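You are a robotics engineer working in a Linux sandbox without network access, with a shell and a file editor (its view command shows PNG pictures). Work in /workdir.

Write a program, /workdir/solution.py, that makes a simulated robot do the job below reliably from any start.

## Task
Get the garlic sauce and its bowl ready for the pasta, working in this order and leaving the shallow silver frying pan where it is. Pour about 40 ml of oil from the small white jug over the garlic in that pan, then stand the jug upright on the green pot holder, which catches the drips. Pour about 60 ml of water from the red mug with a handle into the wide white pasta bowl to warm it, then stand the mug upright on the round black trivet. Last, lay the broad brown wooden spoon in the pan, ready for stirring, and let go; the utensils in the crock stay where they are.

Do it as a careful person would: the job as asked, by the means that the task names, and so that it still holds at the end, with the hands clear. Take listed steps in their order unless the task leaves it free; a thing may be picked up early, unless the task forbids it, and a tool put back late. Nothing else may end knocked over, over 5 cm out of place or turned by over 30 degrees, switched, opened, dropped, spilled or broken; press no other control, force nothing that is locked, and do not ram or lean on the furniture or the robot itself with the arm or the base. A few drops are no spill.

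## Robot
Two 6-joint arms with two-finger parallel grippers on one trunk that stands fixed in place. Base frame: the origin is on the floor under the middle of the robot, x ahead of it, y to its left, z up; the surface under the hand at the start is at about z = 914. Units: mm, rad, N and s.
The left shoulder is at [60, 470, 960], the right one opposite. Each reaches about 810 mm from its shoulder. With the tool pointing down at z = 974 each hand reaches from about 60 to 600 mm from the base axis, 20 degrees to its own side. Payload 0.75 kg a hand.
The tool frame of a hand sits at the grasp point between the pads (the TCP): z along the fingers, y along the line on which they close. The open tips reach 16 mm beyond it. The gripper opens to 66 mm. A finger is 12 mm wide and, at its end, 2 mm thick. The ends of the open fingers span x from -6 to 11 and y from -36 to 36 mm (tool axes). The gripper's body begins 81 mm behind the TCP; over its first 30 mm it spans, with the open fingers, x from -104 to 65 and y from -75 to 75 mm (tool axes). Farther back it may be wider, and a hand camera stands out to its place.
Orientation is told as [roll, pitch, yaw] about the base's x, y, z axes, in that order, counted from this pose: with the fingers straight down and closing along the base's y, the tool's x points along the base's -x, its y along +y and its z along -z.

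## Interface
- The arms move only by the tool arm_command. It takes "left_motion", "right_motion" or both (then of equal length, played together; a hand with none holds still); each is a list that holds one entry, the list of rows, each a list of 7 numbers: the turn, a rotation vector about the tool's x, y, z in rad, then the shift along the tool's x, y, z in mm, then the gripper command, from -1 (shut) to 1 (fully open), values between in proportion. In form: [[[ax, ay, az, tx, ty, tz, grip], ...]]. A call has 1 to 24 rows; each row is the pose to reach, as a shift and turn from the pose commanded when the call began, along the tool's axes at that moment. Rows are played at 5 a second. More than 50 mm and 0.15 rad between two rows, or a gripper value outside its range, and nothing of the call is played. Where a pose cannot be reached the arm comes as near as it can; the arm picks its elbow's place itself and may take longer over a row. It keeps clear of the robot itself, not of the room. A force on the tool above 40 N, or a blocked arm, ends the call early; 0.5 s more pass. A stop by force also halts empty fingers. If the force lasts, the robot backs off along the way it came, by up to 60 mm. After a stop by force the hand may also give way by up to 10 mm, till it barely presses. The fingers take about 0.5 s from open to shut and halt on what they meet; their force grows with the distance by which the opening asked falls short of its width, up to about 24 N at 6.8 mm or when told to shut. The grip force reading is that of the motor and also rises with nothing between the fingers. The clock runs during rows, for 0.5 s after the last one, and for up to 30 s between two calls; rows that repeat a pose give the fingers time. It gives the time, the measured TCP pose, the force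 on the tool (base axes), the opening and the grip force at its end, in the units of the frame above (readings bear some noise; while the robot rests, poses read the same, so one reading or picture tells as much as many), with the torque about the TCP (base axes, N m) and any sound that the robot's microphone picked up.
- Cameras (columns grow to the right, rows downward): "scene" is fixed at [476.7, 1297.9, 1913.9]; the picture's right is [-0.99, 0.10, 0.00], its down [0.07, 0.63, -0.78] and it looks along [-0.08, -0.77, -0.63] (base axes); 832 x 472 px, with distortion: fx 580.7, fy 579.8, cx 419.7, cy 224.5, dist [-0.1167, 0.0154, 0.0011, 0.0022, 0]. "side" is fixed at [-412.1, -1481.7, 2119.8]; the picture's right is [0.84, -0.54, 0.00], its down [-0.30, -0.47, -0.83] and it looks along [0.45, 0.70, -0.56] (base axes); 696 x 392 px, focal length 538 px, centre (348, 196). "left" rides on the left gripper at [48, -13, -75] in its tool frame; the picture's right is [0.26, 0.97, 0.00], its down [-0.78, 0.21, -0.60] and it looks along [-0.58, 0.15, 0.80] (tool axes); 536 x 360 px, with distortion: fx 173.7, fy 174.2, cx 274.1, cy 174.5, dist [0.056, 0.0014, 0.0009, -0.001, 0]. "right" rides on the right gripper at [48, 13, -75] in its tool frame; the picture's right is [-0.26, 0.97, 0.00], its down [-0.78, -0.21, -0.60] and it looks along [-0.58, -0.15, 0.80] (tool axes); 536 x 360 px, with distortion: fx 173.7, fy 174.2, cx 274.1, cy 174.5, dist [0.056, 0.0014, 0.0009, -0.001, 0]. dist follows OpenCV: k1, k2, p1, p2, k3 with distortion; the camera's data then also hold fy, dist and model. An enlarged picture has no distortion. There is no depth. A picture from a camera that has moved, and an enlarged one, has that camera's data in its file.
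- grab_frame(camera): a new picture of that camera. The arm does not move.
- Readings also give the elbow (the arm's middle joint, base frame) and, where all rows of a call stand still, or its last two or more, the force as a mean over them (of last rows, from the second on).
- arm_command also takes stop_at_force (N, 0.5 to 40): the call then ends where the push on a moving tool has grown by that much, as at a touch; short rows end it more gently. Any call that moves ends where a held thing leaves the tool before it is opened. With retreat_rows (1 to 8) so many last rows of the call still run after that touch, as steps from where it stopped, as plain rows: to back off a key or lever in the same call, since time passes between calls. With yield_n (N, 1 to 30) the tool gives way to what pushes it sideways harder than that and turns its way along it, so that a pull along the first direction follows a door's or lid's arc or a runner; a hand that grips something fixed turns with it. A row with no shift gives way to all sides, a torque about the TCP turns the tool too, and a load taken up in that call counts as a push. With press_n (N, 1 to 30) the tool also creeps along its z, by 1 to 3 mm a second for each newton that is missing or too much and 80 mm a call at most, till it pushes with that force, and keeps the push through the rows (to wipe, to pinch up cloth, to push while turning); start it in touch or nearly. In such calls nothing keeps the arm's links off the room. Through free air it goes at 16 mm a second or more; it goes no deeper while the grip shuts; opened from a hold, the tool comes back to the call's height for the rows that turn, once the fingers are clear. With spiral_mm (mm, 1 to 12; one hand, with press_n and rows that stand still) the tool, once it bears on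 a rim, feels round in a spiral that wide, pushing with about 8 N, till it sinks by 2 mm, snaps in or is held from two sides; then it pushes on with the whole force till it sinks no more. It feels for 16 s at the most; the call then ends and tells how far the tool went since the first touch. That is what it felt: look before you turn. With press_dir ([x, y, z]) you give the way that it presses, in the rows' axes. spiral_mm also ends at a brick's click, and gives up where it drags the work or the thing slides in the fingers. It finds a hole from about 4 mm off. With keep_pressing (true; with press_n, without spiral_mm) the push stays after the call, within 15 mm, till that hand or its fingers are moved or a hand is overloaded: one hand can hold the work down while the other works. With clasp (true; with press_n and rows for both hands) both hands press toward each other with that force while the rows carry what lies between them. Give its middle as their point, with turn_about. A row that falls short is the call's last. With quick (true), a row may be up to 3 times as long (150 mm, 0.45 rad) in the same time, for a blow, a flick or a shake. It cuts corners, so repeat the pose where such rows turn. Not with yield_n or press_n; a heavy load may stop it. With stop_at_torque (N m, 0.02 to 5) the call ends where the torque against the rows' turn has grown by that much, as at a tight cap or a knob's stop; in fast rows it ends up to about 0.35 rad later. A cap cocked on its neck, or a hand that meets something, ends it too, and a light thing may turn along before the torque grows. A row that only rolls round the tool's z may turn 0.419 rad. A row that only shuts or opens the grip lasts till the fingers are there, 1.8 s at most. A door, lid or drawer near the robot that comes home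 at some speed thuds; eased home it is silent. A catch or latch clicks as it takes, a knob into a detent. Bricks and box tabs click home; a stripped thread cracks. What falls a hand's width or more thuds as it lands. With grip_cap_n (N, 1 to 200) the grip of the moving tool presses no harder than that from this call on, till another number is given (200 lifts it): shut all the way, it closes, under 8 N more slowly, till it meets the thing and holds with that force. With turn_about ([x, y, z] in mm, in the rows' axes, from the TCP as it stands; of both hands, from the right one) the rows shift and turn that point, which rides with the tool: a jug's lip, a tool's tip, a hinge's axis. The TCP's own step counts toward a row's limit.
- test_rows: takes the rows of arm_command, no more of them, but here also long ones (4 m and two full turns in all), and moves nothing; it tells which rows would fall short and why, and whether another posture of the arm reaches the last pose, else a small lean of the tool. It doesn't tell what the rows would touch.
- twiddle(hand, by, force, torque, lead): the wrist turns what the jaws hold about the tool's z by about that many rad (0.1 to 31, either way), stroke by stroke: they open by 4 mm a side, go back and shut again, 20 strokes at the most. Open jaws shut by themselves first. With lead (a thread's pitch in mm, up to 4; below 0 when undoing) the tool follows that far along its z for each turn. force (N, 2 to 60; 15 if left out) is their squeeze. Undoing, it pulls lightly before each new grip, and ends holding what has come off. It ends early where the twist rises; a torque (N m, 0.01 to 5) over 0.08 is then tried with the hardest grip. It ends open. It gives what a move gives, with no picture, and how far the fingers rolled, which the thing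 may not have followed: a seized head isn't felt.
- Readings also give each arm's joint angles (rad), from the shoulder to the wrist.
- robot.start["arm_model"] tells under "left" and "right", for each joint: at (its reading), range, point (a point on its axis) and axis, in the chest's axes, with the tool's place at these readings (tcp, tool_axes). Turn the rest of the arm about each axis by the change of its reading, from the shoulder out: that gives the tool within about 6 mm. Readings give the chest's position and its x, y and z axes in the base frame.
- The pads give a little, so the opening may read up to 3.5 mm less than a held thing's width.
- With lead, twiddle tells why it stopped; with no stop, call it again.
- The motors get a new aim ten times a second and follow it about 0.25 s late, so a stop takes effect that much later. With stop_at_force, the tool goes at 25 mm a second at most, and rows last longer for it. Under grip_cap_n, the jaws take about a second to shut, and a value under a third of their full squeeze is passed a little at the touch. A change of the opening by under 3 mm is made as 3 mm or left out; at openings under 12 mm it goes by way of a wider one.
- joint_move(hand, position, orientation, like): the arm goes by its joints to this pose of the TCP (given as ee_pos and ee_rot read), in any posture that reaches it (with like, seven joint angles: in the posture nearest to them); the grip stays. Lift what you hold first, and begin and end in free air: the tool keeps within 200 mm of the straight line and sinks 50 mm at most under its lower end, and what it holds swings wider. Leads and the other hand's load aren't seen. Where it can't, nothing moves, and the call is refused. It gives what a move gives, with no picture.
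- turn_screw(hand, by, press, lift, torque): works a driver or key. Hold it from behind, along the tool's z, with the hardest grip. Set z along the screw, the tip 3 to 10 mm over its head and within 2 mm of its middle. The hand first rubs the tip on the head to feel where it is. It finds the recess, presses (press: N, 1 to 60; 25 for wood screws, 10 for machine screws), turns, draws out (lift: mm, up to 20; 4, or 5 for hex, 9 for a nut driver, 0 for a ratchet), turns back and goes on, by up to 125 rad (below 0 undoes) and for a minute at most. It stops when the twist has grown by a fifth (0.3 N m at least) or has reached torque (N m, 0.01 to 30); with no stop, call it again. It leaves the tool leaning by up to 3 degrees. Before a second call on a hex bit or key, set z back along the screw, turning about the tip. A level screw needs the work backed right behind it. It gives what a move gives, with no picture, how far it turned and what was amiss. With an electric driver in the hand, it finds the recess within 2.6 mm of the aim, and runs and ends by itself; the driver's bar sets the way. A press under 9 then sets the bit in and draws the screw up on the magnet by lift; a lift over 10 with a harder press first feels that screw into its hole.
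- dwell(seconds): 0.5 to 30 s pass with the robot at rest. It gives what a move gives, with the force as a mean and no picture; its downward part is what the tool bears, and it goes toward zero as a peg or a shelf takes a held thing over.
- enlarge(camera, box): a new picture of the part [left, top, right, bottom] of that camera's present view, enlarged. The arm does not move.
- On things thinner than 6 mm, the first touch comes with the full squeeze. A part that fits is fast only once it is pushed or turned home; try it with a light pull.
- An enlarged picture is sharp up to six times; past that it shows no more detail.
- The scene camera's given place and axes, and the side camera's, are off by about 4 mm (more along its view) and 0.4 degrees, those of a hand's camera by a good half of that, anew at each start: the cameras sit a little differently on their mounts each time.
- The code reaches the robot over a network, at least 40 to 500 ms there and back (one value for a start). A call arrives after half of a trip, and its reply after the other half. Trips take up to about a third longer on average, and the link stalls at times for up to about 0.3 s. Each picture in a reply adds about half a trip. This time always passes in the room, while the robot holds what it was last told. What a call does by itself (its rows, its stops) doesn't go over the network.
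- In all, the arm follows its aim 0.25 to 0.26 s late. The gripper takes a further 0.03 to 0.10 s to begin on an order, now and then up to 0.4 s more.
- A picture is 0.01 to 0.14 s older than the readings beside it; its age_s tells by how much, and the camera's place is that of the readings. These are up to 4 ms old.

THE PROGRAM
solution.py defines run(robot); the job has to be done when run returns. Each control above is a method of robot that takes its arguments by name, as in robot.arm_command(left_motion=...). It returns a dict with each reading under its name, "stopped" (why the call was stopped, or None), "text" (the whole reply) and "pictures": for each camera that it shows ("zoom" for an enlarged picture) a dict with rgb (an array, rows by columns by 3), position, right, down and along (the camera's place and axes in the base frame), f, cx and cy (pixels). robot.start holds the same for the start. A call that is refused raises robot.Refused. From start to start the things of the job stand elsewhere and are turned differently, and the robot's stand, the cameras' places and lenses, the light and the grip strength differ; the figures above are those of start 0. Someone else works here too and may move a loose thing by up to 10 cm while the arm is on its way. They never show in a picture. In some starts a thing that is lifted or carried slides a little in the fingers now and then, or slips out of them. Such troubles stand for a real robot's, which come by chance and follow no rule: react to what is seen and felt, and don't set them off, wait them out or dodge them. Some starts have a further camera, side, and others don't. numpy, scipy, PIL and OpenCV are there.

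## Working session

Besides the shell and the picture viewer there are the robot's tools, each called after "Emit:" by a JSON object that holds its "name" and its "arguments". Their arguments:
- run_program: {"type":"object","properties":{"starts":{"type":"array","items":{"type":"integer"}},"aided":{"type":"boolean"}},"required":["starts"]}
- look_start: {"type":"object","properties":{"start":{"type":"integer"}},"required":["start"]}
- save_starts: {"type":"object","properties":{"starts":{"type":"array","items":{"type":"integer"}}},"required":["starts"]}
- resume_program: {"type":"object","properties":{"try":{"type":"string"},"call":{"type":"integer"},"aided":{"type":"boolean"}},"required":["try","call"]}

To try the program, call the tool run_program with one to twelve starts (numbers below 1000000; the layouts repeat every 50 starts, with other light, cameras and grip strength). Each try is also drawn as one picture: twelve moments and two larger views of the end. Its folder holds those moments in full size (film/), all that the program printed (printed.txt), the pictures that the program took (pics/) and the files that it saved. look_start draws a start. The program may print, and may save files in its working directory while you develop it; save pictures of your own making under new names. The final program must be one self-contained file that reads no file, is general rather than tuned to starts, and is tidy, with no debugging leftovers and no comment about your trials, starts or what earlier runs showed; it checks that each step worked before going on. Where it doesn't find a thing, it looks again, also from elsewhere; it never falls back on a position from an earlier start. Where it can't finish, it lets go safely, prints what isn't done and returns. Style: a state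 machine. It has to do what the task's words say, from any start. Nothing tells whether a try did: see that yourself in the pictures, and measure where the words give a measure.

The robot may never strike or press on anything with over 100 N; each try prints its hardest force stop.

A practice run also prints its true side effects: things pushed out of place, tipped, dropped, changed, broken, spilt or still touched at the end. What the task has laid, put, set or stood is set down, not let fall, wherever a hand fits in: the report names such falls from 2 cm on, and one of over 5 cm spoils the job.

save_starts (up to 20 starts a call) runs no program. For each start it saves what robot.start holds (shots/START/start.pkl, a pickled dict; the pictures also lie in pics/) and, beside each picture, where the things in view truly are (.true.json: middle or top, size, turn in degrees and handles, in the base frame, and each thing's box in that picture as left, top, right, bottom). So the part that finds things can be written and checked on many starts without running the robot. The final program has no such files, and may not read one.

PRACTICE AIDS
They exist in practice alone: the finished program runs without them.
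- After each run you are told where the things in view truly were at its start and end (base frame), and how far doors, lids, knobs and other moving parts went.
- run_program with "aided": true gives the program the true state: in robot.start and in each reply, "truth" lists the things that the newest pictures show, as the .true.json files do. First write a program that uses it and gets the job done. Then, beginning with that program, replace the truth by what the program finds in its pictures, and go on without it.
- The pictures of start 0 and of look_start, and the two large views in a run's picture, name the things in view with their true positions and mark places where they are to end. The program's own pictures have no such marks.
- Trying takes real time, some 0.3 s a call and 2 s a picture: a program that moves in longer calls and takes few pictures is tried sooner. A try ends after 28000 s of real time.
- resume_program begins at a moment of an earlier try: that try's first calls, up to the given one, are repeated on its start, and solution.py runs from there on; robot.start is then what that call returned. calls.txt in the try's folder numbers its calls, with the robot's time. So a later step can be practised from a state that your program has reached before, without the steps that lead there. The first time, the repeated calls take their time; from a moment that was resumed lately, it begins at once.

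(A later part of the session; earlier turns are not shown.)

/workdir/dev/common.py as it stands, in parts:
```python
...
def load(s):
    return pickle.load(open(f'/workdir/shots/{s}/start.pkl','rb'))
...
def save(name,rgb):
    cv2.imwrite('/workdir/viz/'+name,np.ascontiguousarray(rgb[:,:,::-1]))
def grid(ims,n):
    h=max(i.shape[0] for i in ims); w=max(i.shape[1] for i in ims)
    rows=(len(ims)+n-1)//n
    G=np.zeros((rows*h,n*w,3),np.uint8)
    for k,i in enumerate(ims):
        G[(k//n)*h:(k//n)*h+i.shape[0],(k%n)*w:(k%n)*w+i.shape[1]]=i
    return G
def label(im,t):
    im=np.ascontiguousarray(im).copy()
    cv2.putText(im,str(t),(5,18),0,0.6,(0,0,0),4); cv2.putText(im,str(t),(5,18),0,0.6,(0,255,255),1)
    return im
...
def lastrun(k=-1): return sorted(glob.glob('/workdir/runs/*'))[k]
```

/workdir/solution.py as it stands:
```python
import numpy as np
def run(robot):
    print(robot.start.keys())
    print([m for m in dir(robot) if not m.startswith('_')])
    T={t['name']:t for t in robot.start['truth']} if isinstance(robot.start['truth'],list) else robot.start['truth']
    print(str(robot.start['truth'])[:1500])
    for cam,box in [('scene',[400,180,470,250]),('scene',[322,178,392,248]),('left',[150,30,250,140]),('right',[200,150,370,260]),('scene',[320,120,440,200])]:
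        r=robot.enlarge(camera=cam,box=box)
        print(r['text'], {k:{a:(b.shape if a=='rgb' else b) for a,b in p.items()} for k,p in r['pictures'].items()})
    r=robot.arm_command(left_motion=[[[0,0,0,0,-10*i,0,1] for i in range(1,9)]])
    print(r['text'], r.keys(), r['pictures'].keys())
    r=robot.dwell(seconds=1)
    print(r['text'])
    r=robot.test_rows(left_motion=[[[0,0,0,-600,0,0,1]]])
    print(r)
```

View /workdir/viz/a.png

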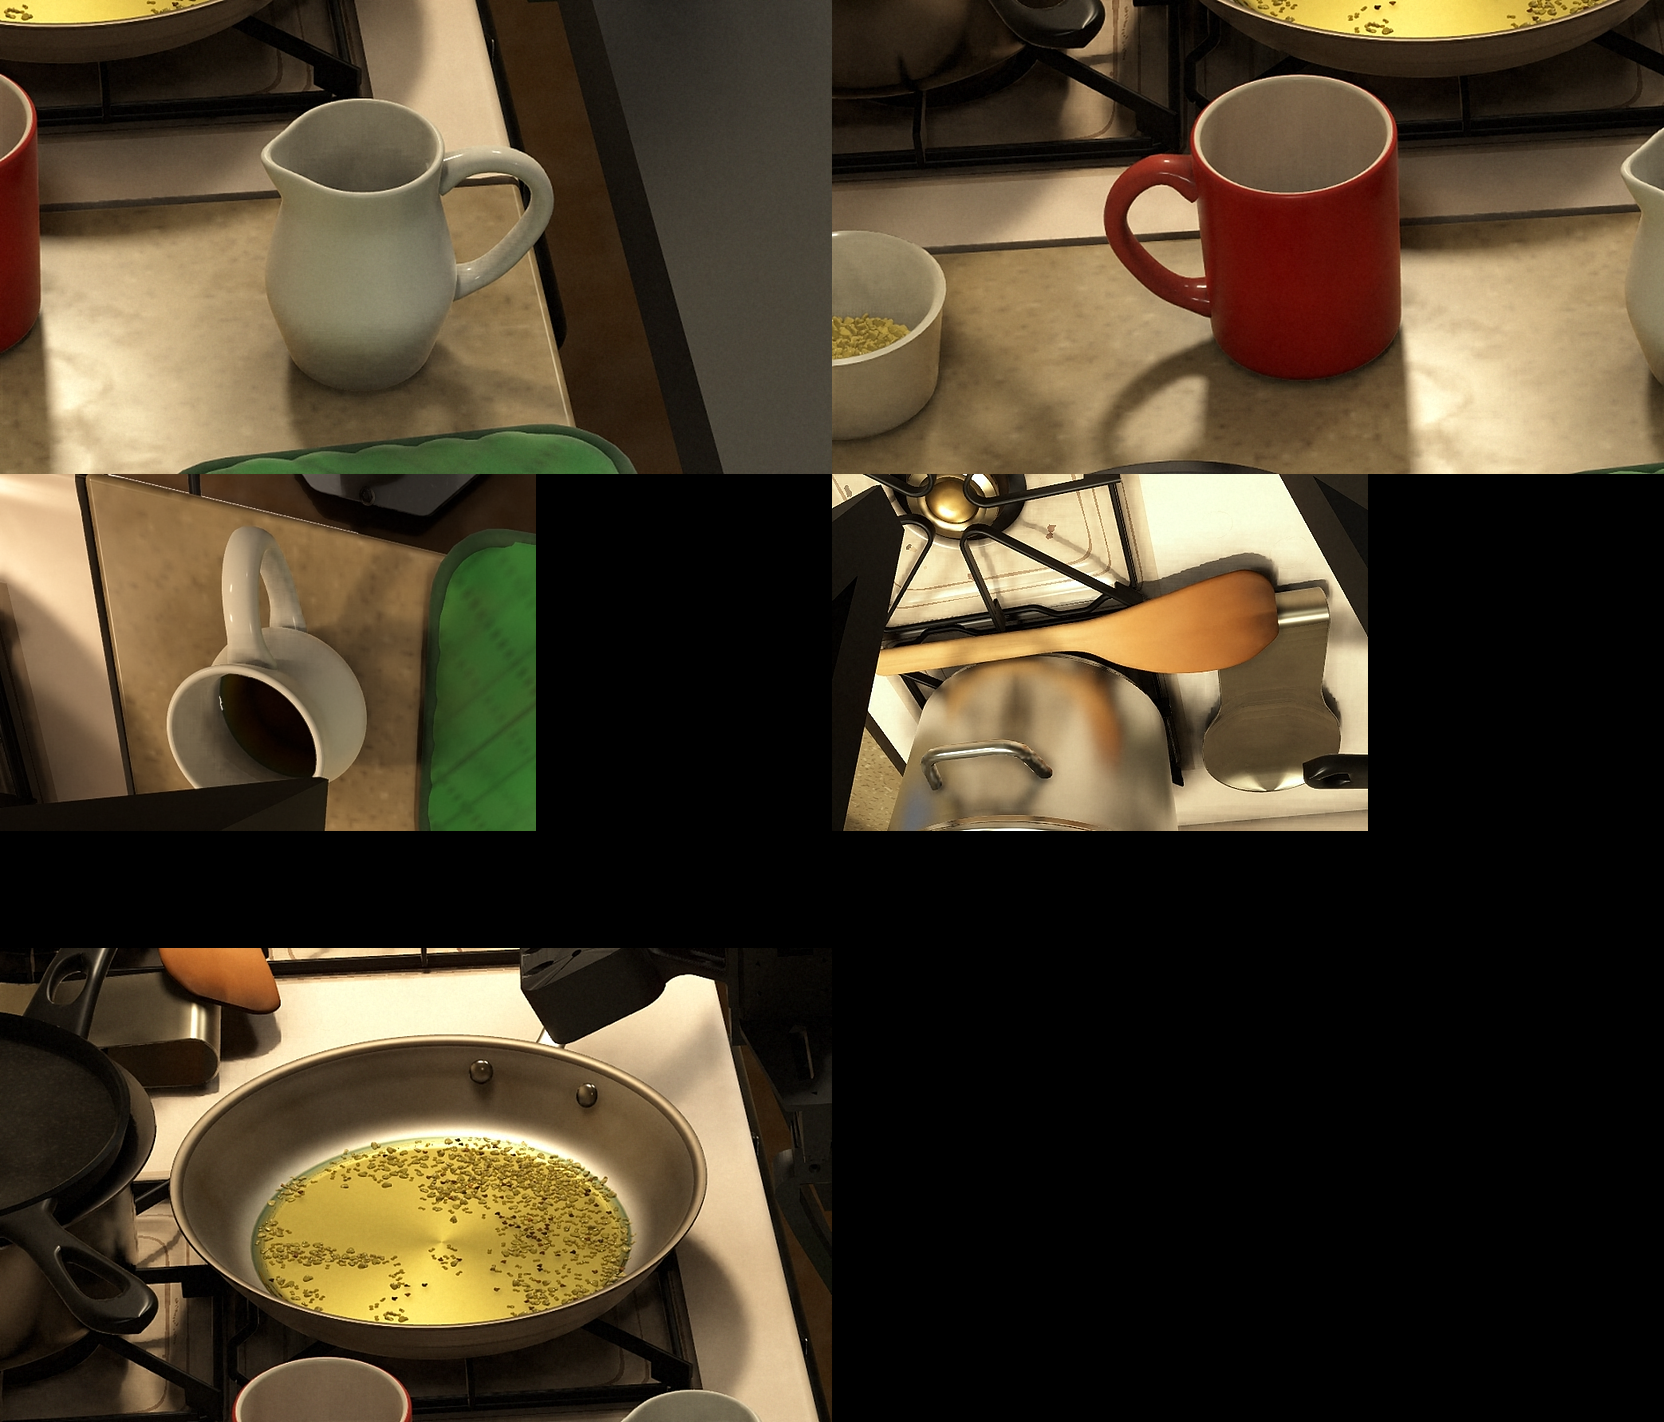

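```bash
cd /workdir/dev; cat > lib0.py <<'E'
import numpy as np, cv2, pickle, time
from scipy.spatial.transform import Rotation as Rot
np.set_printoptions(precision=2,suppress=True,linewidth=150)
DOWN=np.diag([-1.,1,-1])
Z=np.array([0,0,1.])
def rv(v): return Rot.from_rotvec(v).as_matrix()
def rx(a): return rv([a,0,0])
def ry(a): return rv([0,a,0])
def rz(a): return rv([0,0,a])
def pose(R=np.eye(3),p=(0,0,0)):
    T=np.eye(4);T[:3,:3]=R;T[:3,3]=p;return T
inv=np.linalg.inv
def unit(v): v=np.asarray(v,float); return v/np.linalg.norm(v)
def frame(z,y):
    z=unit(z); y=unit(np.asarray(y,float)-z*np.dot(y,z)); return np.column_stack([np.cross(y,z),y,z])
def reading(r,h): return pose(Rot.from_euler('xyz',r[h+'_ee_rot']).as_matrix()@DOWN,r[h+'_ee_pos'])
SH={'left':np.array([60,470,960.]),'right':np.array([60,-470,960.])}
L1,L2,L3,BEND=305.9,300.,199.7,0.1960
LO=np.array([-3.054,-1.815,0.035,-3.054,-1.8326,-3.054]);HI=np.array([3.054,1.2217,3.107,3.054,2.199,3.054])
def fk(h,q):
    s=-1 if h=='left' else 1
    A=rz(s*q[0]); e=SH[h]+A@ry(q[1]+BEND)@Z*L1
    B=A@ry(q[1]+q[2]); w=e+B@Z*L2
    R=B@rz(s*q[3])@ry(q[4])@rz(s*q[5])
    return pose(R,w+R@Z*L3)
def ik(h,T):
    s=-1 if h=='left' else 1
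    w=T[:3,3]-L3*T[:3,2]-SH[h]; d=np.linalg.norm(w)
    c=(d*d-L1*L1-L2*L2)/(2*L1*L2)
    if abs(c)>1: return []
    e=np.arccos(c); az=np.arctan2(w[1],w[0])
    up=np.arctan2(np.hypot(w[0],w[1]),w[2])-np.arctan2(L2*np.sin(e),L1+L2*c)
    M=(rz(az)@ry(up+e)).T@T[:3,:3]; out=[]
    for g in (1,-1):
        b=g*np.arccos(np.clip(M[2,2],-1,1)); a=np.arctan2(g*M[1,2],g*M[0,2]); cc=np.arctan2(g*M[2,1],-g*M[2,0])
        q=np.array([s*az,up-BEND,e+BEND,s*a,b,s*cc])
        if (q>LO).all() and (q<HI).all(): out.append(q)
    return out
def joints(r,h): return np.delete(np.array(r[h+'_joint angles']),2)
def interp(A,B,t):
    return pose(A[:3,:3]@rv(t*Rot.from_matrix(A[:3,:3].T@B[:3,:3]).as_rotvec()),A[:3,3]+t*(B[:3,3]-A[:3,3]))
def ang(A,B): return Rot.from_matrix(A[:3,:3].T@B[:3,:3]).magnitude()
def project(pic,P):
    P=np.atleast_2d(P)-pic['position']; z=P@pic['along']; x=P@pic['right']/z; y=P@pic['down']/z
    if 'dist' in pic:
        k1,k2,p1,p2,k3=pic['dist']; r=x*x+y*y; g=1+r*(k1+r*(k2+r*k3))
        x,y=x*g+2*p1*x*y+p2*(r+2*x*x),y*g+p1*(r+2*y*y)+2*p2*x*y
    return np.column_stack([pic['f']*x+pic['cx'],pic.get('fy',pic['f'])*y+pic['cy']])
class Bot:
    def __init__(s,robot):
        s.rb=robot; s.r=robot.start; s.cmd={h:reading(s.r,h) for h in SH}; s.grip={h:1. for h in SH}; s.log=[]; s.cams=dict(robot.start.get('pictures',{}))
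    def at(s,h): return reading(s.r,h)
    def jump(s,h,T,q=None):
        if q is None:
            c=ik(h,T); q0=joints(s.r,h); q=min(c,key=lambda q:np.abs(q-q0).sum())
        s.r=s.rb.joint_move(hand=h,position=T[:3,3].tolist(),orientation=Rot.from_matrix(T[:3,:3]@DOWN).as_euler('xyz').tolist(),like=np.insert(q,2,0).tolist())
        s.cmd[h]=T.copy()
        if s.r['stopped']: print('STOP',s.r['stopped'])
    def move(s,h,Ts,grip=None,mm=30,rad=.1,hold=0,**kw):
        if grip is not None: s.grip[h]=grip
        if isinstance(Ts,np.ndarray) and Ts.ndim==2: Ts=[Ts]
        P=[];A=s.cmd[h]
        for B in Ts:
            n=int(max(1,np.ceil(max(np.linalg.norm(A[:3,3]-B[:3,3])/mm,ang(A,B)/rad))))
            P+=[interp(A,B,(i+1)/n) for i in range(n)];A=B
        P+=[A]*hold
        for i in range(0,len(P),24):
            I=inv(s.cmd[h]); rows=[]
            for T in P[i:i+24]:
                D=I@T; rows.append([*Rot.from_matrix(D[:3,:3]).as_rotvec(),*D[:3,3],s.grip[h]])
            s.r=s.rb.arm_command(**{h+'_motion':[np.array(rows).tolist()]},**kw); s.cmd[h]=P[i:i+24][-1]
            if s.r['stopped']:
                print('STOP',s.r['stopped']); s.cmd[h]=s.at(h); return False
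        return True
    def keep(s,r,tag):
        p=list(r['pictures'].values())[0]
        s.log.append(dict(tag=tag,pic=p,truth=r.get('truth'),read={k:v for k,v in s.r.items() if k not in('pictures','truth','text')},cmd={h:T.copy() for h,T in s.cmd.items()}))
        return p
    def grab(s,c,tag=''):
        p=s.keep(s.rb.grab_frame(camera=c),tag); s.cams[c]=p; return p
    def view(s,c):
        p=dict(s.cams[c])
        if c in SH:
            M=inv(reading(s.rb.start,c))@pose(np.column_stack([s.rb.start['pictures'][c][k] for k in('right','down','along')]),s.rb.start['pictures'][c]['position'])
            C=s.at(c)@M; p.update(right=C[:3,0],down=C[:3,1],along=C[:3,2],position=C[:3,3])
        return p
    def zoom(s,c,P,rad,tag=''):
        p=s.view(c); P=np.asarray(P,float)
        uv=project(p,np.array([P+rad*k*p[a] for a in('right','down') for k in(1,-1)])); H,W=p['rgb'].shape[:2]
        b=np.r_[uv.min(0),uv.max(0)]; b=np.clip(b,0,[W,H,W,H])
        return s.keep(s.rb.enlarge(camera=c,box=[int(x) for x in b]),tag)
    def truth(s): return {t['name']:t for t in s.rb.dwell(seconds=.5)['truth']}
    def dump(s): pickle.dump(s.log,open('log.pkl','wb'))
def axis_of(t,off):
    a=np.radians(t['yaw']); return np.array([*(np.array(t['centre'][:2])-off*np.array([np.cos(a),np.sin(a)])),t['foot_top_z'][0]]),a
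E
python3 -c "
from lib0 import *
from common import *
for s in (0,4,24):
  d=load(s)
  for h in SH:
    print(np.abs(fk(h,joints(d,h))-reading(d,h)).max(0), joints(d,h), ik(h,reading(d,h)))
"
cat > e1.py <<'E'
def run(robot):
    b=Bot(robot); T={t['name']:t for t in robot.start['truth']}
    for c in ('scene','side'):
        for n in ('milk jug','mug'): b.zoom(c,T[n]['centre'],75,n)
    h='left'
    for n in ('milk jug','mug'):
        c=np.array(T[n]['centre']); d=c-SH[h]; az=np.arctan2(d[1],d[0])
        for pitch,back,zz in ((.6,40,1090),(.6,60,1160),(1.0,110,1075)):
            R=rz(az)@ry(-pitch+.62)@DOWN if 0 else rz(az)@ry(-pitch)@DOWN@rz(np.pi*.97)
            P=pose(R,[c[0]-back*np.cos(az),c[1]-back*np.sin(az),zz])
            try: b.jump(h,P)
            except Exception as e: print('fail',n,pitch,e); continue
            print(n,P[:3,3],b.at(h)[:3,3],np.degrees(ang(P,b.at(h))),b.r['left_contact_force'])
            b.grab(h,n); b.zoom(h,c+[0,0,20],80,n)
    b.dump()
E
cat lib0.py e1.py > ../solution.py
```

```text
[0.   0.   0.   0.16] [0.86 0.06 1.07 0.   2.02 0.85] [array([ 0.86,  0.06,  1.07, -0.  ,  2.02,  0.85])]
[0.  0.  0.  0.4] [ 0.   -0.34  1.58  0.    1.9   0.  ] [array([ 0.  , -0.34,  1.59,  0.  ,  1.9 ,  0.  ])]
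[0.   0.   0.   0.51] [ 0.63 -0.09  1.16  0.    2.09  0.63] [array([ 0.63, -0.09,  1.16,  0.  ,  2.08,  0.63])]
[0.   0.   0.   0.28] [ 0.   -0.34  1.58 -0.    1.9   0.  ] [array([ 0.  , -0.34,  1.59, -0.  ,  1.9 ,  0.  ])]
[0.   0.   0.   0.37] [-0.   -0.3   1.47  0.    1.99 -0.  ] [array([-0.  , -0.3 ,  1.47, -0.  ,  1.99, -0.  ])]
[0.   0.   0.   0.37] [ 0.87  0.17  0.92 -0.    2.06  0.87] [array([ 0.87,  0.17,  0.92, -0.  ,  2.06,  0.87])]
```

Emit:
{"name": "run_program", "arguments": {"starts": [1], "aided": true}}

```text
start 1: the program ran to its end; ended at 13 s after 22 calls; force stops 0; side effects: none; picture: runs/004_start1/film.png
truly, at the start (base frame, mm): milk jug middle [332.0, 148.0, 964.0], turned -6.0 degrees; frying pan middle [379.0, -192.0, 978.0], turned -118.0 degrees; pot holder middle [360.0, 330.0, 920.0], turned -90.0 degrees; mug middle [479.0, 153.0, 961.0], turned 156.0 degrees; pasta bowl middle [360.0, 678.0, 936.0], turned -31.0 degrees; trivet middle [560.0, 330.0, 923.0], turned -90.0 degrees; wooden spoon middle [538.0, -494.0, 943.0], turned -90.0 degrees; burner grate middle [422.0, -538.0, 922.0], turned -90.0 degrees; front right burner knob middle [253.0, -519.0, 838.0], turned to 0.0 degrees (shut 0.0, open 165.0); back right burner knob middle [253.0, -619.0, 838.0], turned to 0.0 degrees (shut 0.0, open 165.0); oven knob middle [253.0, -317.0, 838.0], turned to 0.0 degrees (shut 0.0, open 265.0); stock pot lid middle [649.0, -538.0, 1094.0], turned 0.0 degrees; stock pot middle [649.0, -538.0, 1003.0], turned 0.0 degrees; back left burner knob middle [253.0, -15.0, 838.0], turned to 0.0 degrees (shut 0.0, open 165.0); burner grate middle [646.0, -538.0, 922.0], turned 90.0 degrees; spoon rest middle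 [661.0, -348.0, 930.0], turned -1.0 degrees
truly, at the end (base frame, mm): milk jug middle [332.0, 148.0, 964.0], turned -6.0 degrees; frying pan middle [379.0, -192.0, 978.0], turned -118.0 degrees; pot holder middle [360.0, 330.0, 920.0], turned -90.0 degrees; mug middle [479.0, 153.0, 961.0], turned 156.0 degrees; pasta bowl middle [360.0, 678.0, 936.0], turned -31.0 degrees; trivet middle [560.0, 330.0, 923.0], turned -90.0 degrees; wooden spoon middle [538.0, -494.0, 943.0], turned -90.0 degrees; burner grate middle [422.0, -538.0, 922.0], turned -90.0 degrees; garlic dish middle [670.0, 150.0, 937.0], turned -90.0 degrees; front right burner knob middle [253.0, -519.0, 838.0], turned to 0.0 degrees (shut 0.0, open 165.0); burner grate middle [422.0, -100.0, 922.0], turned -90.0 degrees; salt shaker middle [720.0, 275.0, 958.0], turned -90.0 degrees; back left burner knob middle [253.0, -15.0, 838.0], turned to 0.0 degrees (shut 0.0, open 165.0); back right burner knob middle [253.0, -619.0, 838.0], turned to 0.0 degrees (shut 0.0, open 165.0); oven knob middle [253.0, -317.0, 838.0], turned to 0.0 degrees (shut 0.0, open 265.0); top drawer middle [552.0, 371.0, 785.0], slid to 0.0 (shut 0.0, open 575.0)
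truly, parts that move: front right burner knob turns from 0 (shut) to 165 (open) degrees: 0 at the start, 0 to 0 on the way, 0 at the end; back right burner knob turns from 0 (shut) to 165 (open) degrees: 0 at the start, 0 to 0 on the way, 0 at the end; oven knob turns from 0 (shut) to 265 (open) degrees: 0 at the start, 0 to 0 on the way, 0 at the end; back left burner knob turns from 0 (shut) to 165 (open) degrees: 0 at the start, 0 to 0 on the way, 0 at the end; front left burner knob turns from 0 (shut) to 165 (open) degrees: 0 at the start, 0 to 0 on the way, 0 at the end; top drawer slides from 0 (shut) to 575 (open) mm: 0 at the start, 0 to 0 on the way, 0 at the end
milk jug [ 306.19  178.56 1090.  ] [ 309.   177.1 1078.4] 2.2160651238137303 [10.8, -9.6, 6.2]
milk jug [ 293.28  193.84 1160.  ] [ 296.6  191.3 1144.2] 2.367766972164566 [2.0, -0.7, -8.0]
milk jug [ 261.02  232.03 1075.  ] [ 262.5  230.9 1069.2] 1.4715384342135567 [8.4, -7.8, 4.7]
mug [ 447.1   177.13 1090.  ] [ 444.3  177.6 1083.8] 0.9401820940454287 [-11.9, 8.4, -8.0]
mug [ 431.15  189.2  1160.  ] [ 435.4  185.5 1136.8] 2.7061464680729124 [0.8, -1.0, -7.5]
mug [ 391.28  219.37 1075.  ] [ 393.8  218.4 1062.7] 2.0984052465509593 [11.4, -7.2, 2.6]
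```

```bash
cd /workdir/dev; cat >> common.py <<'E'
def rlog(k=-1):
    p=lastrun(k) if k<0 else glob.glob(f'/workdir/runs/{k:03d}_*')[0]
    return pickle.load(open(glob.glob(p+'/**/log.pkl',recursive=True)[0],'rb'))
E
ls ../runs/004_start1; python3 -c "
from common import *
L=rlog()
save('a.png',grid([label(l['pic']['rgb'],i) for i,l in enumerate(L) if i>=4],4))
save('b.png',grid([l['pic']['rgb'] for l in L[:4]],2))"
```

```text
calls.txt
film
film.png
log.pkl
pics
printed.txt
solution.py
```

View /workdir/viz/a.png

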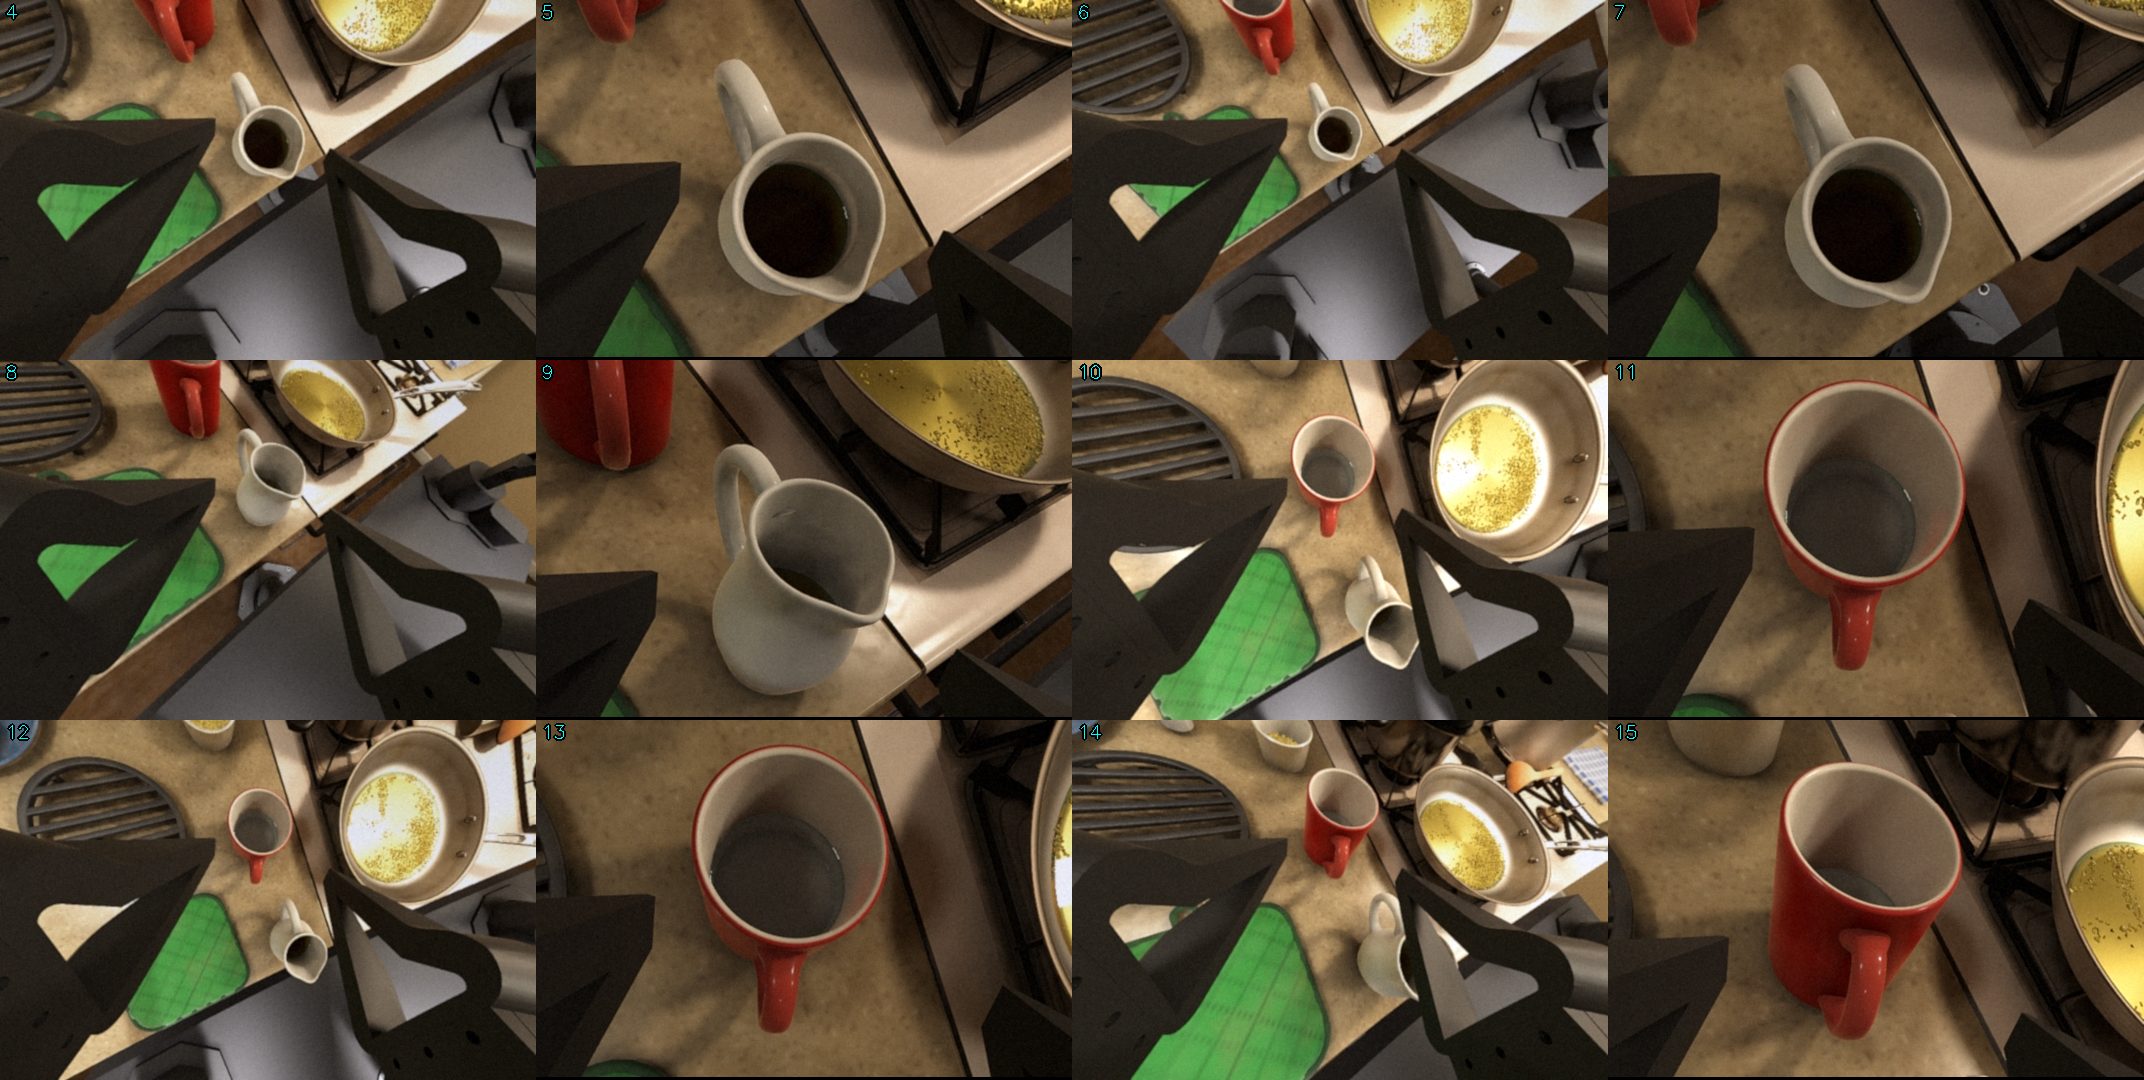

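```bash
cd /workdir/dev; cat >> lib0.py <<'E'
def mount(robot,c):
    p=robot.start['pictures'][c]
    return inv(reading(robot.start,c))@pose(np.column_stack([p[k] for k in('right','down','along')]),p['position'])
def look_pose(robot,h,eye,target,q0=None,off=np.radians(12)):
    M=mount(robot,h); a=unit(np.asarray(target,float)-eye); best=None
    for roll in np.radians(np.arange(0,360,15)):
        y=unit(np.cross(a,[.3,.9,.1])); R=frame(a,y)@rz(roll)@rx(-off)
        T=pose(R,eye)@inv(M)
        low=min((T@np.r_[p,1])[2] for p in ([0,36,16],[0,-36,16],[-104,75,-81],[-104,-75,-81],[65,75,-81],[65,-75,-81]))
        for q in ik(h,T):
            m=min(np.minimum(q-LO,HI-q).min(),.3)+min(low,1080)/200
            if best is None or m>best[0]: best=(m,T,q,low)
    return best[1:]
E
cat > e2.py <<'E'
def run(robot):
    b=Bot(robot); T={t['name']:t for t in robot.start['truth']}
    h='left'
    J,ja=axis_of(T['milk jug'],13); M,ma=axis_of(T['mug'],19)
    def shot(h,eye,tgt,rad,tag):
        try: P,q,low=look_pose(robot,h,np.array(eye,float),tgt)
        except Exception as e: print('none',tag); return
        up=b.cmd[h].copy()
        try: b.jump(h,P,q)
        except Exception as e: print('fail',tag,e); return
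        print(tag,low,P[:3,3],b.at(h)[:3,3],np.degrees(ang(P,b.at(h))))
        b.zoom(h,tgt,rad,tag)
    shot(h,J+[0,0,230],J+[0,0,100],55,'jugtop')
    shot(h,M+[0,0,230],M+[0,0,95],62,'mugtop')
    shot(h,J+[-30,60,230],J+[0,0,80],60,'jugobl')
    shot(h,J+[10,190,110],J+[10,0,50],75,'jugside')
    shot(h,M+[20,190,110],M+[0,0,50],75,'mugside')
    S=np.array(T['wooden spoon']['centre'])
    h='right'
    shot(h,S+[-90,0,280],S,175,'spoon')
    shot(h,S+[-200,0,130],S,175,'spoon')
    shot(h,S+[-200,90,130],S+[0,90,0],85,'spoon')
    shot(h,S+[-200,-70,130],S+[0,-70,0],85,'spoon')
    b.dump()
E
cat lib0.py e2.py > ../solution.py
```

```text
(no output)
```

Emit:
{"name": "run_program", "arguments": {"starts": [8], "aided": true}}

```text
start 8: the program ran to its end; ended at 24 s after 18 calls; force stops 0; side effects: none; picture: runs/005_start8/film.png
truly, at the start (base frame, mm): milk jug middle [357.0, 199.0, 964.0], turned 0.0 degrees; frying pan middle [429.0, -142.0, 978.0], turned -118.0 degrees; pot holder middle [390.0, 384.0, 920.0], turned 88.0 degrees; mug middle [564.0, 188.0, 961.0], turned 171.0 degrees; pasta bowl middle [433.0, 637.0, 936.0], turned 12.0 degrees; trivet middle [610.0, 380.0, 923.0], turned -90.0 degrees; wooden spoon middle [588.0, -444.0, 943.0], turned -90.0 degrees; burner grate middle [472.0, -488.0, 922.0], turned -90.0 degrees; front right burner knob middle [303.0, -469.0, 838.0], turned to 0.0 degrees (shut 0.0, open 165.0); back right burner knob middle [303.0, -569.0, 838.0], turned to 0.0 degrees (shut 0.0, open 165.0); oven knob middle [303.0, -267.0, 838.0], turned to 0.0 degrees (shut 0.0, open 265.0); back left burner knob middle [303.0, 35.0, 838.0], turned to 0.0 degrees (shut 0.0, open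 165.0); stock pot lid middle [699.0, -488.0, 1094.0], turned 0.0 degrees; burner grate middle [472.0, -50.0, 922.0], turned -90.0 degrees; stock pot middle [699.0, -488.0, 1003.0], turned 0.0 degrees; front left burner knob middle [303.0, -65.0, 838.0], turned to 0.0 degrees (shut 0.0, open 165.0)
truly, at the end (base frame, mm): milk jug middle [357.0, 199.0, 964.0], turned 0.0 degrees; frying pan middle [429.0, -142.0, 978.0], turned -118.0 degrees; pot holder middle [390.0, 384.0, 920.0], turned 88.0 degrees; mug middle [564.0, 188.0, 961.0], turned 171.0 degrees; pasta bowl middle [433.0, 637.0, 936.0], turned 12.0 degrees; trivet middle [610.0, 380.0, 923.0], turned -90.0 degrees; wooden spoon middle [588.0, -444.0, 943.0], turned -90.0 degrees; burner grate middle [472.0, -488.0, 922.0], turned -90.0 degrees; garlic dish middle [720.0, 200.0, 937.0], turned -90.0 degrees; salt shaker middle [770.0, 325.0, 958.0], turned -90.0 degrees; stock pot middle [699.0, -488.0, 1003.0], turned 0.0 degrees; stock pot lid middle [699.0, -488.0, 1094.0], turned 0.0 degrees; pepper mill middle [820.0, 200.0, 1004.0], turned -90.0 degrees; front right burner knob middle [303.0, -469.0, 838.0], turned to 0.0 degrees (shut 0.0, open 165.0); burner grate middle [696.0, -488.0, 922.0], turned 90.0 degrees; back right burner knob middle [303.0, -569.0, 838.0], turned to 0.0 degrees (shut 0.0, open 165.0)
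truly, parts that move: front right burner knob turns from 0 (shut) to 165 (open) degrees: 0 at the start, 0 to 0 on the way, 0 at the end; back right burner knob turns from 0 (shut) to 165 (open) degrees: 0 at the start, 0 to 0 on the way, 0 at the end; oven knob turns from 0 (shut) to 265 (open) degrees: 0 at the start, 0 to 0 on the way, 0 at the end; back left burner knob turns from 0 (shut) to 165 (open) degrees: 0 at the start, 0 to 0 on the way, 0 at the end; front left burner knob turns from 0 (shut) to 165 (open) degrees: 0 at the start, 0 to 0 on the way, 0 at the end; top drawer slides from 0 (shut) to 575 (open) mm: 0 at the start, 0 to 0 on the way, 0 at the end
jugtop 1036.3071985972051 [ 338.95  185.79 1054.67] [ 338.9  186.1 1053.4] 0.6995315262283655
mugtop 1036.3071985972051 [ 568.8   182.8  1054.67] [ 566.2  182.3 1045.5] 1.4858024284765736
jugobl 1051.1473837948608 [ 334.48  214.14 1068.18] [ 338.7  212.5 1055.2] 1.9255024323450818
jugside 997.4648761914044 [ 357.14  299.66 1010.24] [ 357.4  299.5 1000.6] 1.8871733327100482
mugside 999.8458988602981 [ 595.67  285.87 1010.55] [ 594.8  284.8 1002.4] 1.1015540178002305
spoon 1114.622772670281 [ 528.76 -456.44 1141.51] [ 529.1 -456.2 1134.6] 1.1323016429750745
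spoon 1019.441495365722 [ 467.61 -448.88 1035.85] [ 469.7 -449.8 1023.6] 1.9684813141287647
spoon 1019.441495365722 [ 467.61 -358.88 1035.85] [ 464.4 -361.2 1028.6] 1.4672442089088975
spoon 1019.441495365722 [ 467.61 -518.88 1035.85] [ 469.7 -518.6 1027.2] 1.2386742817755354
```

```bash
cd /workdir/dev; python3 -c "
from common import *
L=rlog()
save('a.png',grid([label(l['pic']['rgb'],i) for i,l in enumerate(L)],3))"
```

```text
(no output)
```

View /workdir/viz/a.png

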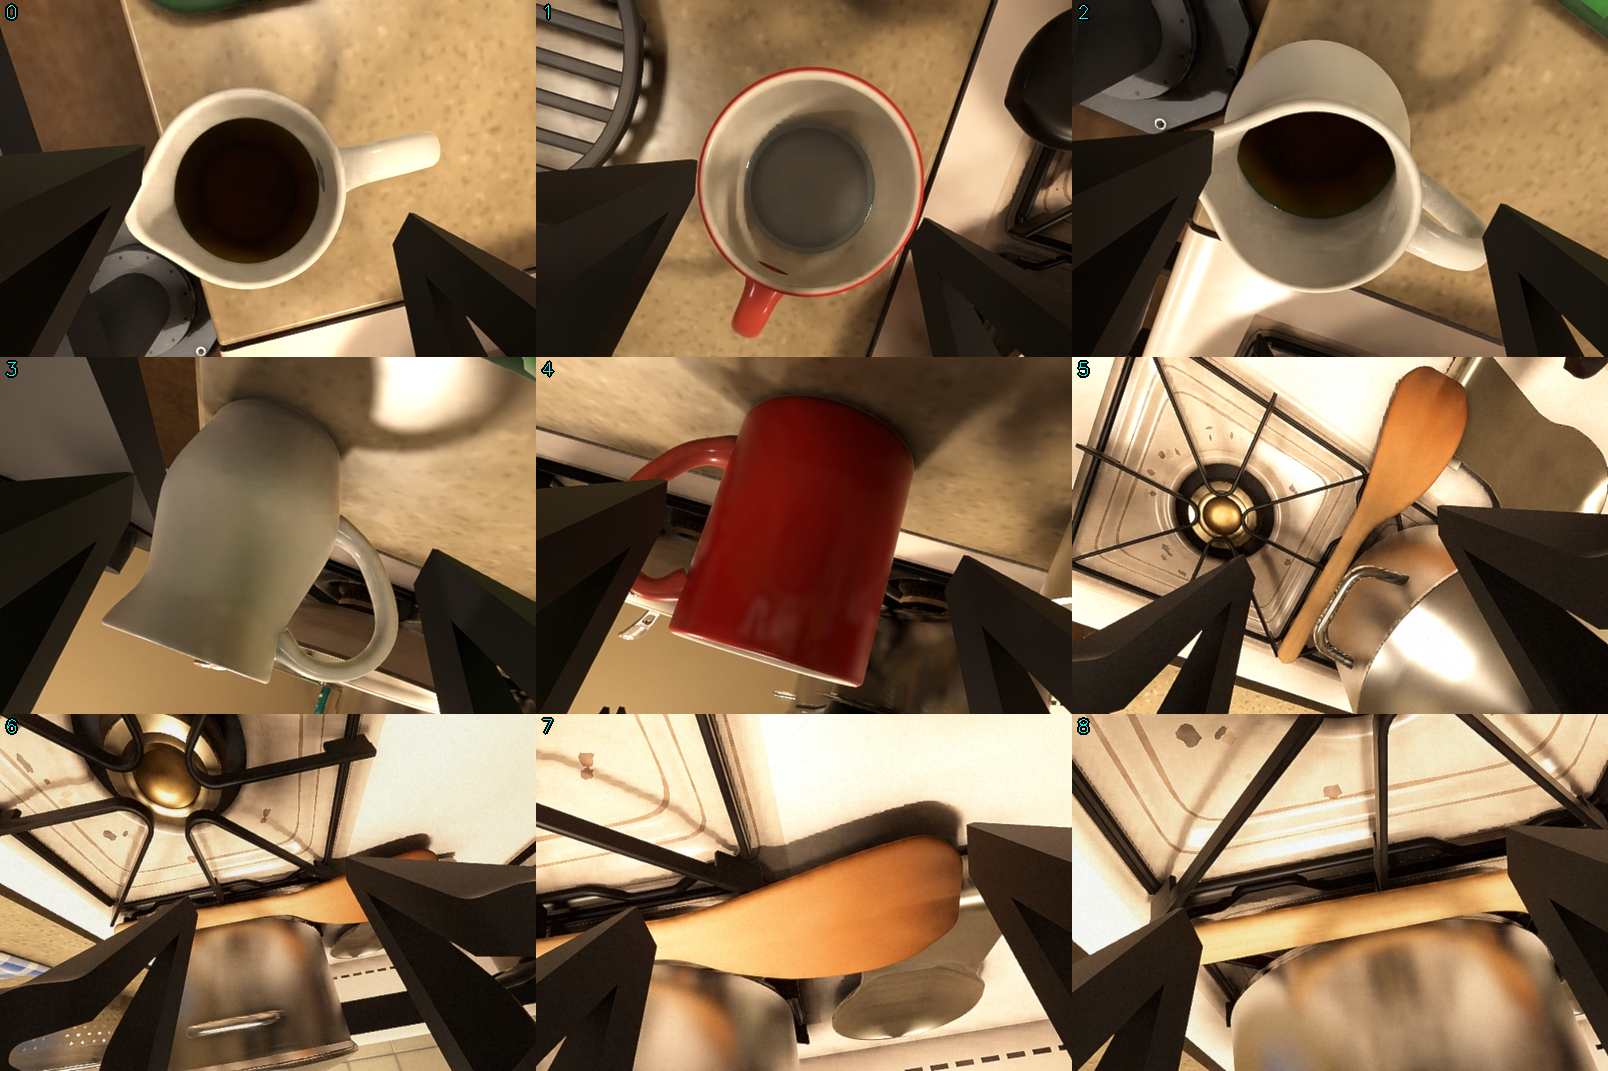

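```bash
cd /workdir/dev; python3 -c "
from common import *
L=rlog()
up=lambda im,x0,x1,k=2.6:cv2.resize(im[20:350,x0:x1],None,fx=k,fy=k,interpolation=cv2.INTER_CUBIC)
save('a.png',grid([up(L[0]['pic']['rgb'],110,450),up(L[1]['pic']['rgb'],120,440),up(L[2]['pic']['rgb'],100,440),up(L[3]['pic']['rgb'],80,420)],2))
for l in L[:5]: print({k:v for k,v in l['pic'].items() if k!='rgb'})"
```

```text
{'position': array([ 342.5,  199.1, 1142.5]), 'right': array([ 0.9511, -0.309 , -0.0022]), 'down': array([-0.3017, -0.9304,  0.2083]), 'along': array([-0.0663, -0.1974, -0.9781]), 'f': 411.1, 'cx': 267.8, 'cy': 266.6, 'age_s': 0.051}
{'position': array([ 580.8,  183.8, 1134.8]), 'right': array([ 0.2003, -0.9796, -0.0156]), 'down': array([-0.9541, -0.1986,  0.2241]), 'along': array([-0.2226, -0.03  , -0.9744]), 'f': 351.9, 'cx': 266.9, 'cy': 263.8, 'age_s': 0.041}
{'position': array([ 318.3,  254.9, 1132.5]), 'right': array([0.9241, 0.3817, 0.0193]), 'down': array([ 0.3059, -0.769 ,  0.5614]), 'along': array([ 0.229 , -0.5129, -0.8274]), 'f': 444.5, 'cx': 275.4, 'cy': 261.8, 'age_s': 0.03}
{'position': array([ 354.1,  388.6, 1016.4]), 'right': array([ 0.9564,  0.0804, -0.2806]), 'down': array([ 0.2876, -0.0954,  0.953 ]), 'along': array([ 0.0499, -0.9922, -0.1143]), 'f': 463.2, 'cx': 273.1, 'cy': 252.6, 'age_s': 0.043}
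{'position': array([ 600.5,  373.7, 1017.1]), 'right': array([ 0.9764, -0.0393, -0.2122]), 'down': array([ 0.2065, -0.1142,  0.9718]), 'along': array([-0.0624, -0.9926, -0.1034]), 'f': 460.0, 'cx': 269.3, 'cy': 258.5, 'age_s': 0.035}
```

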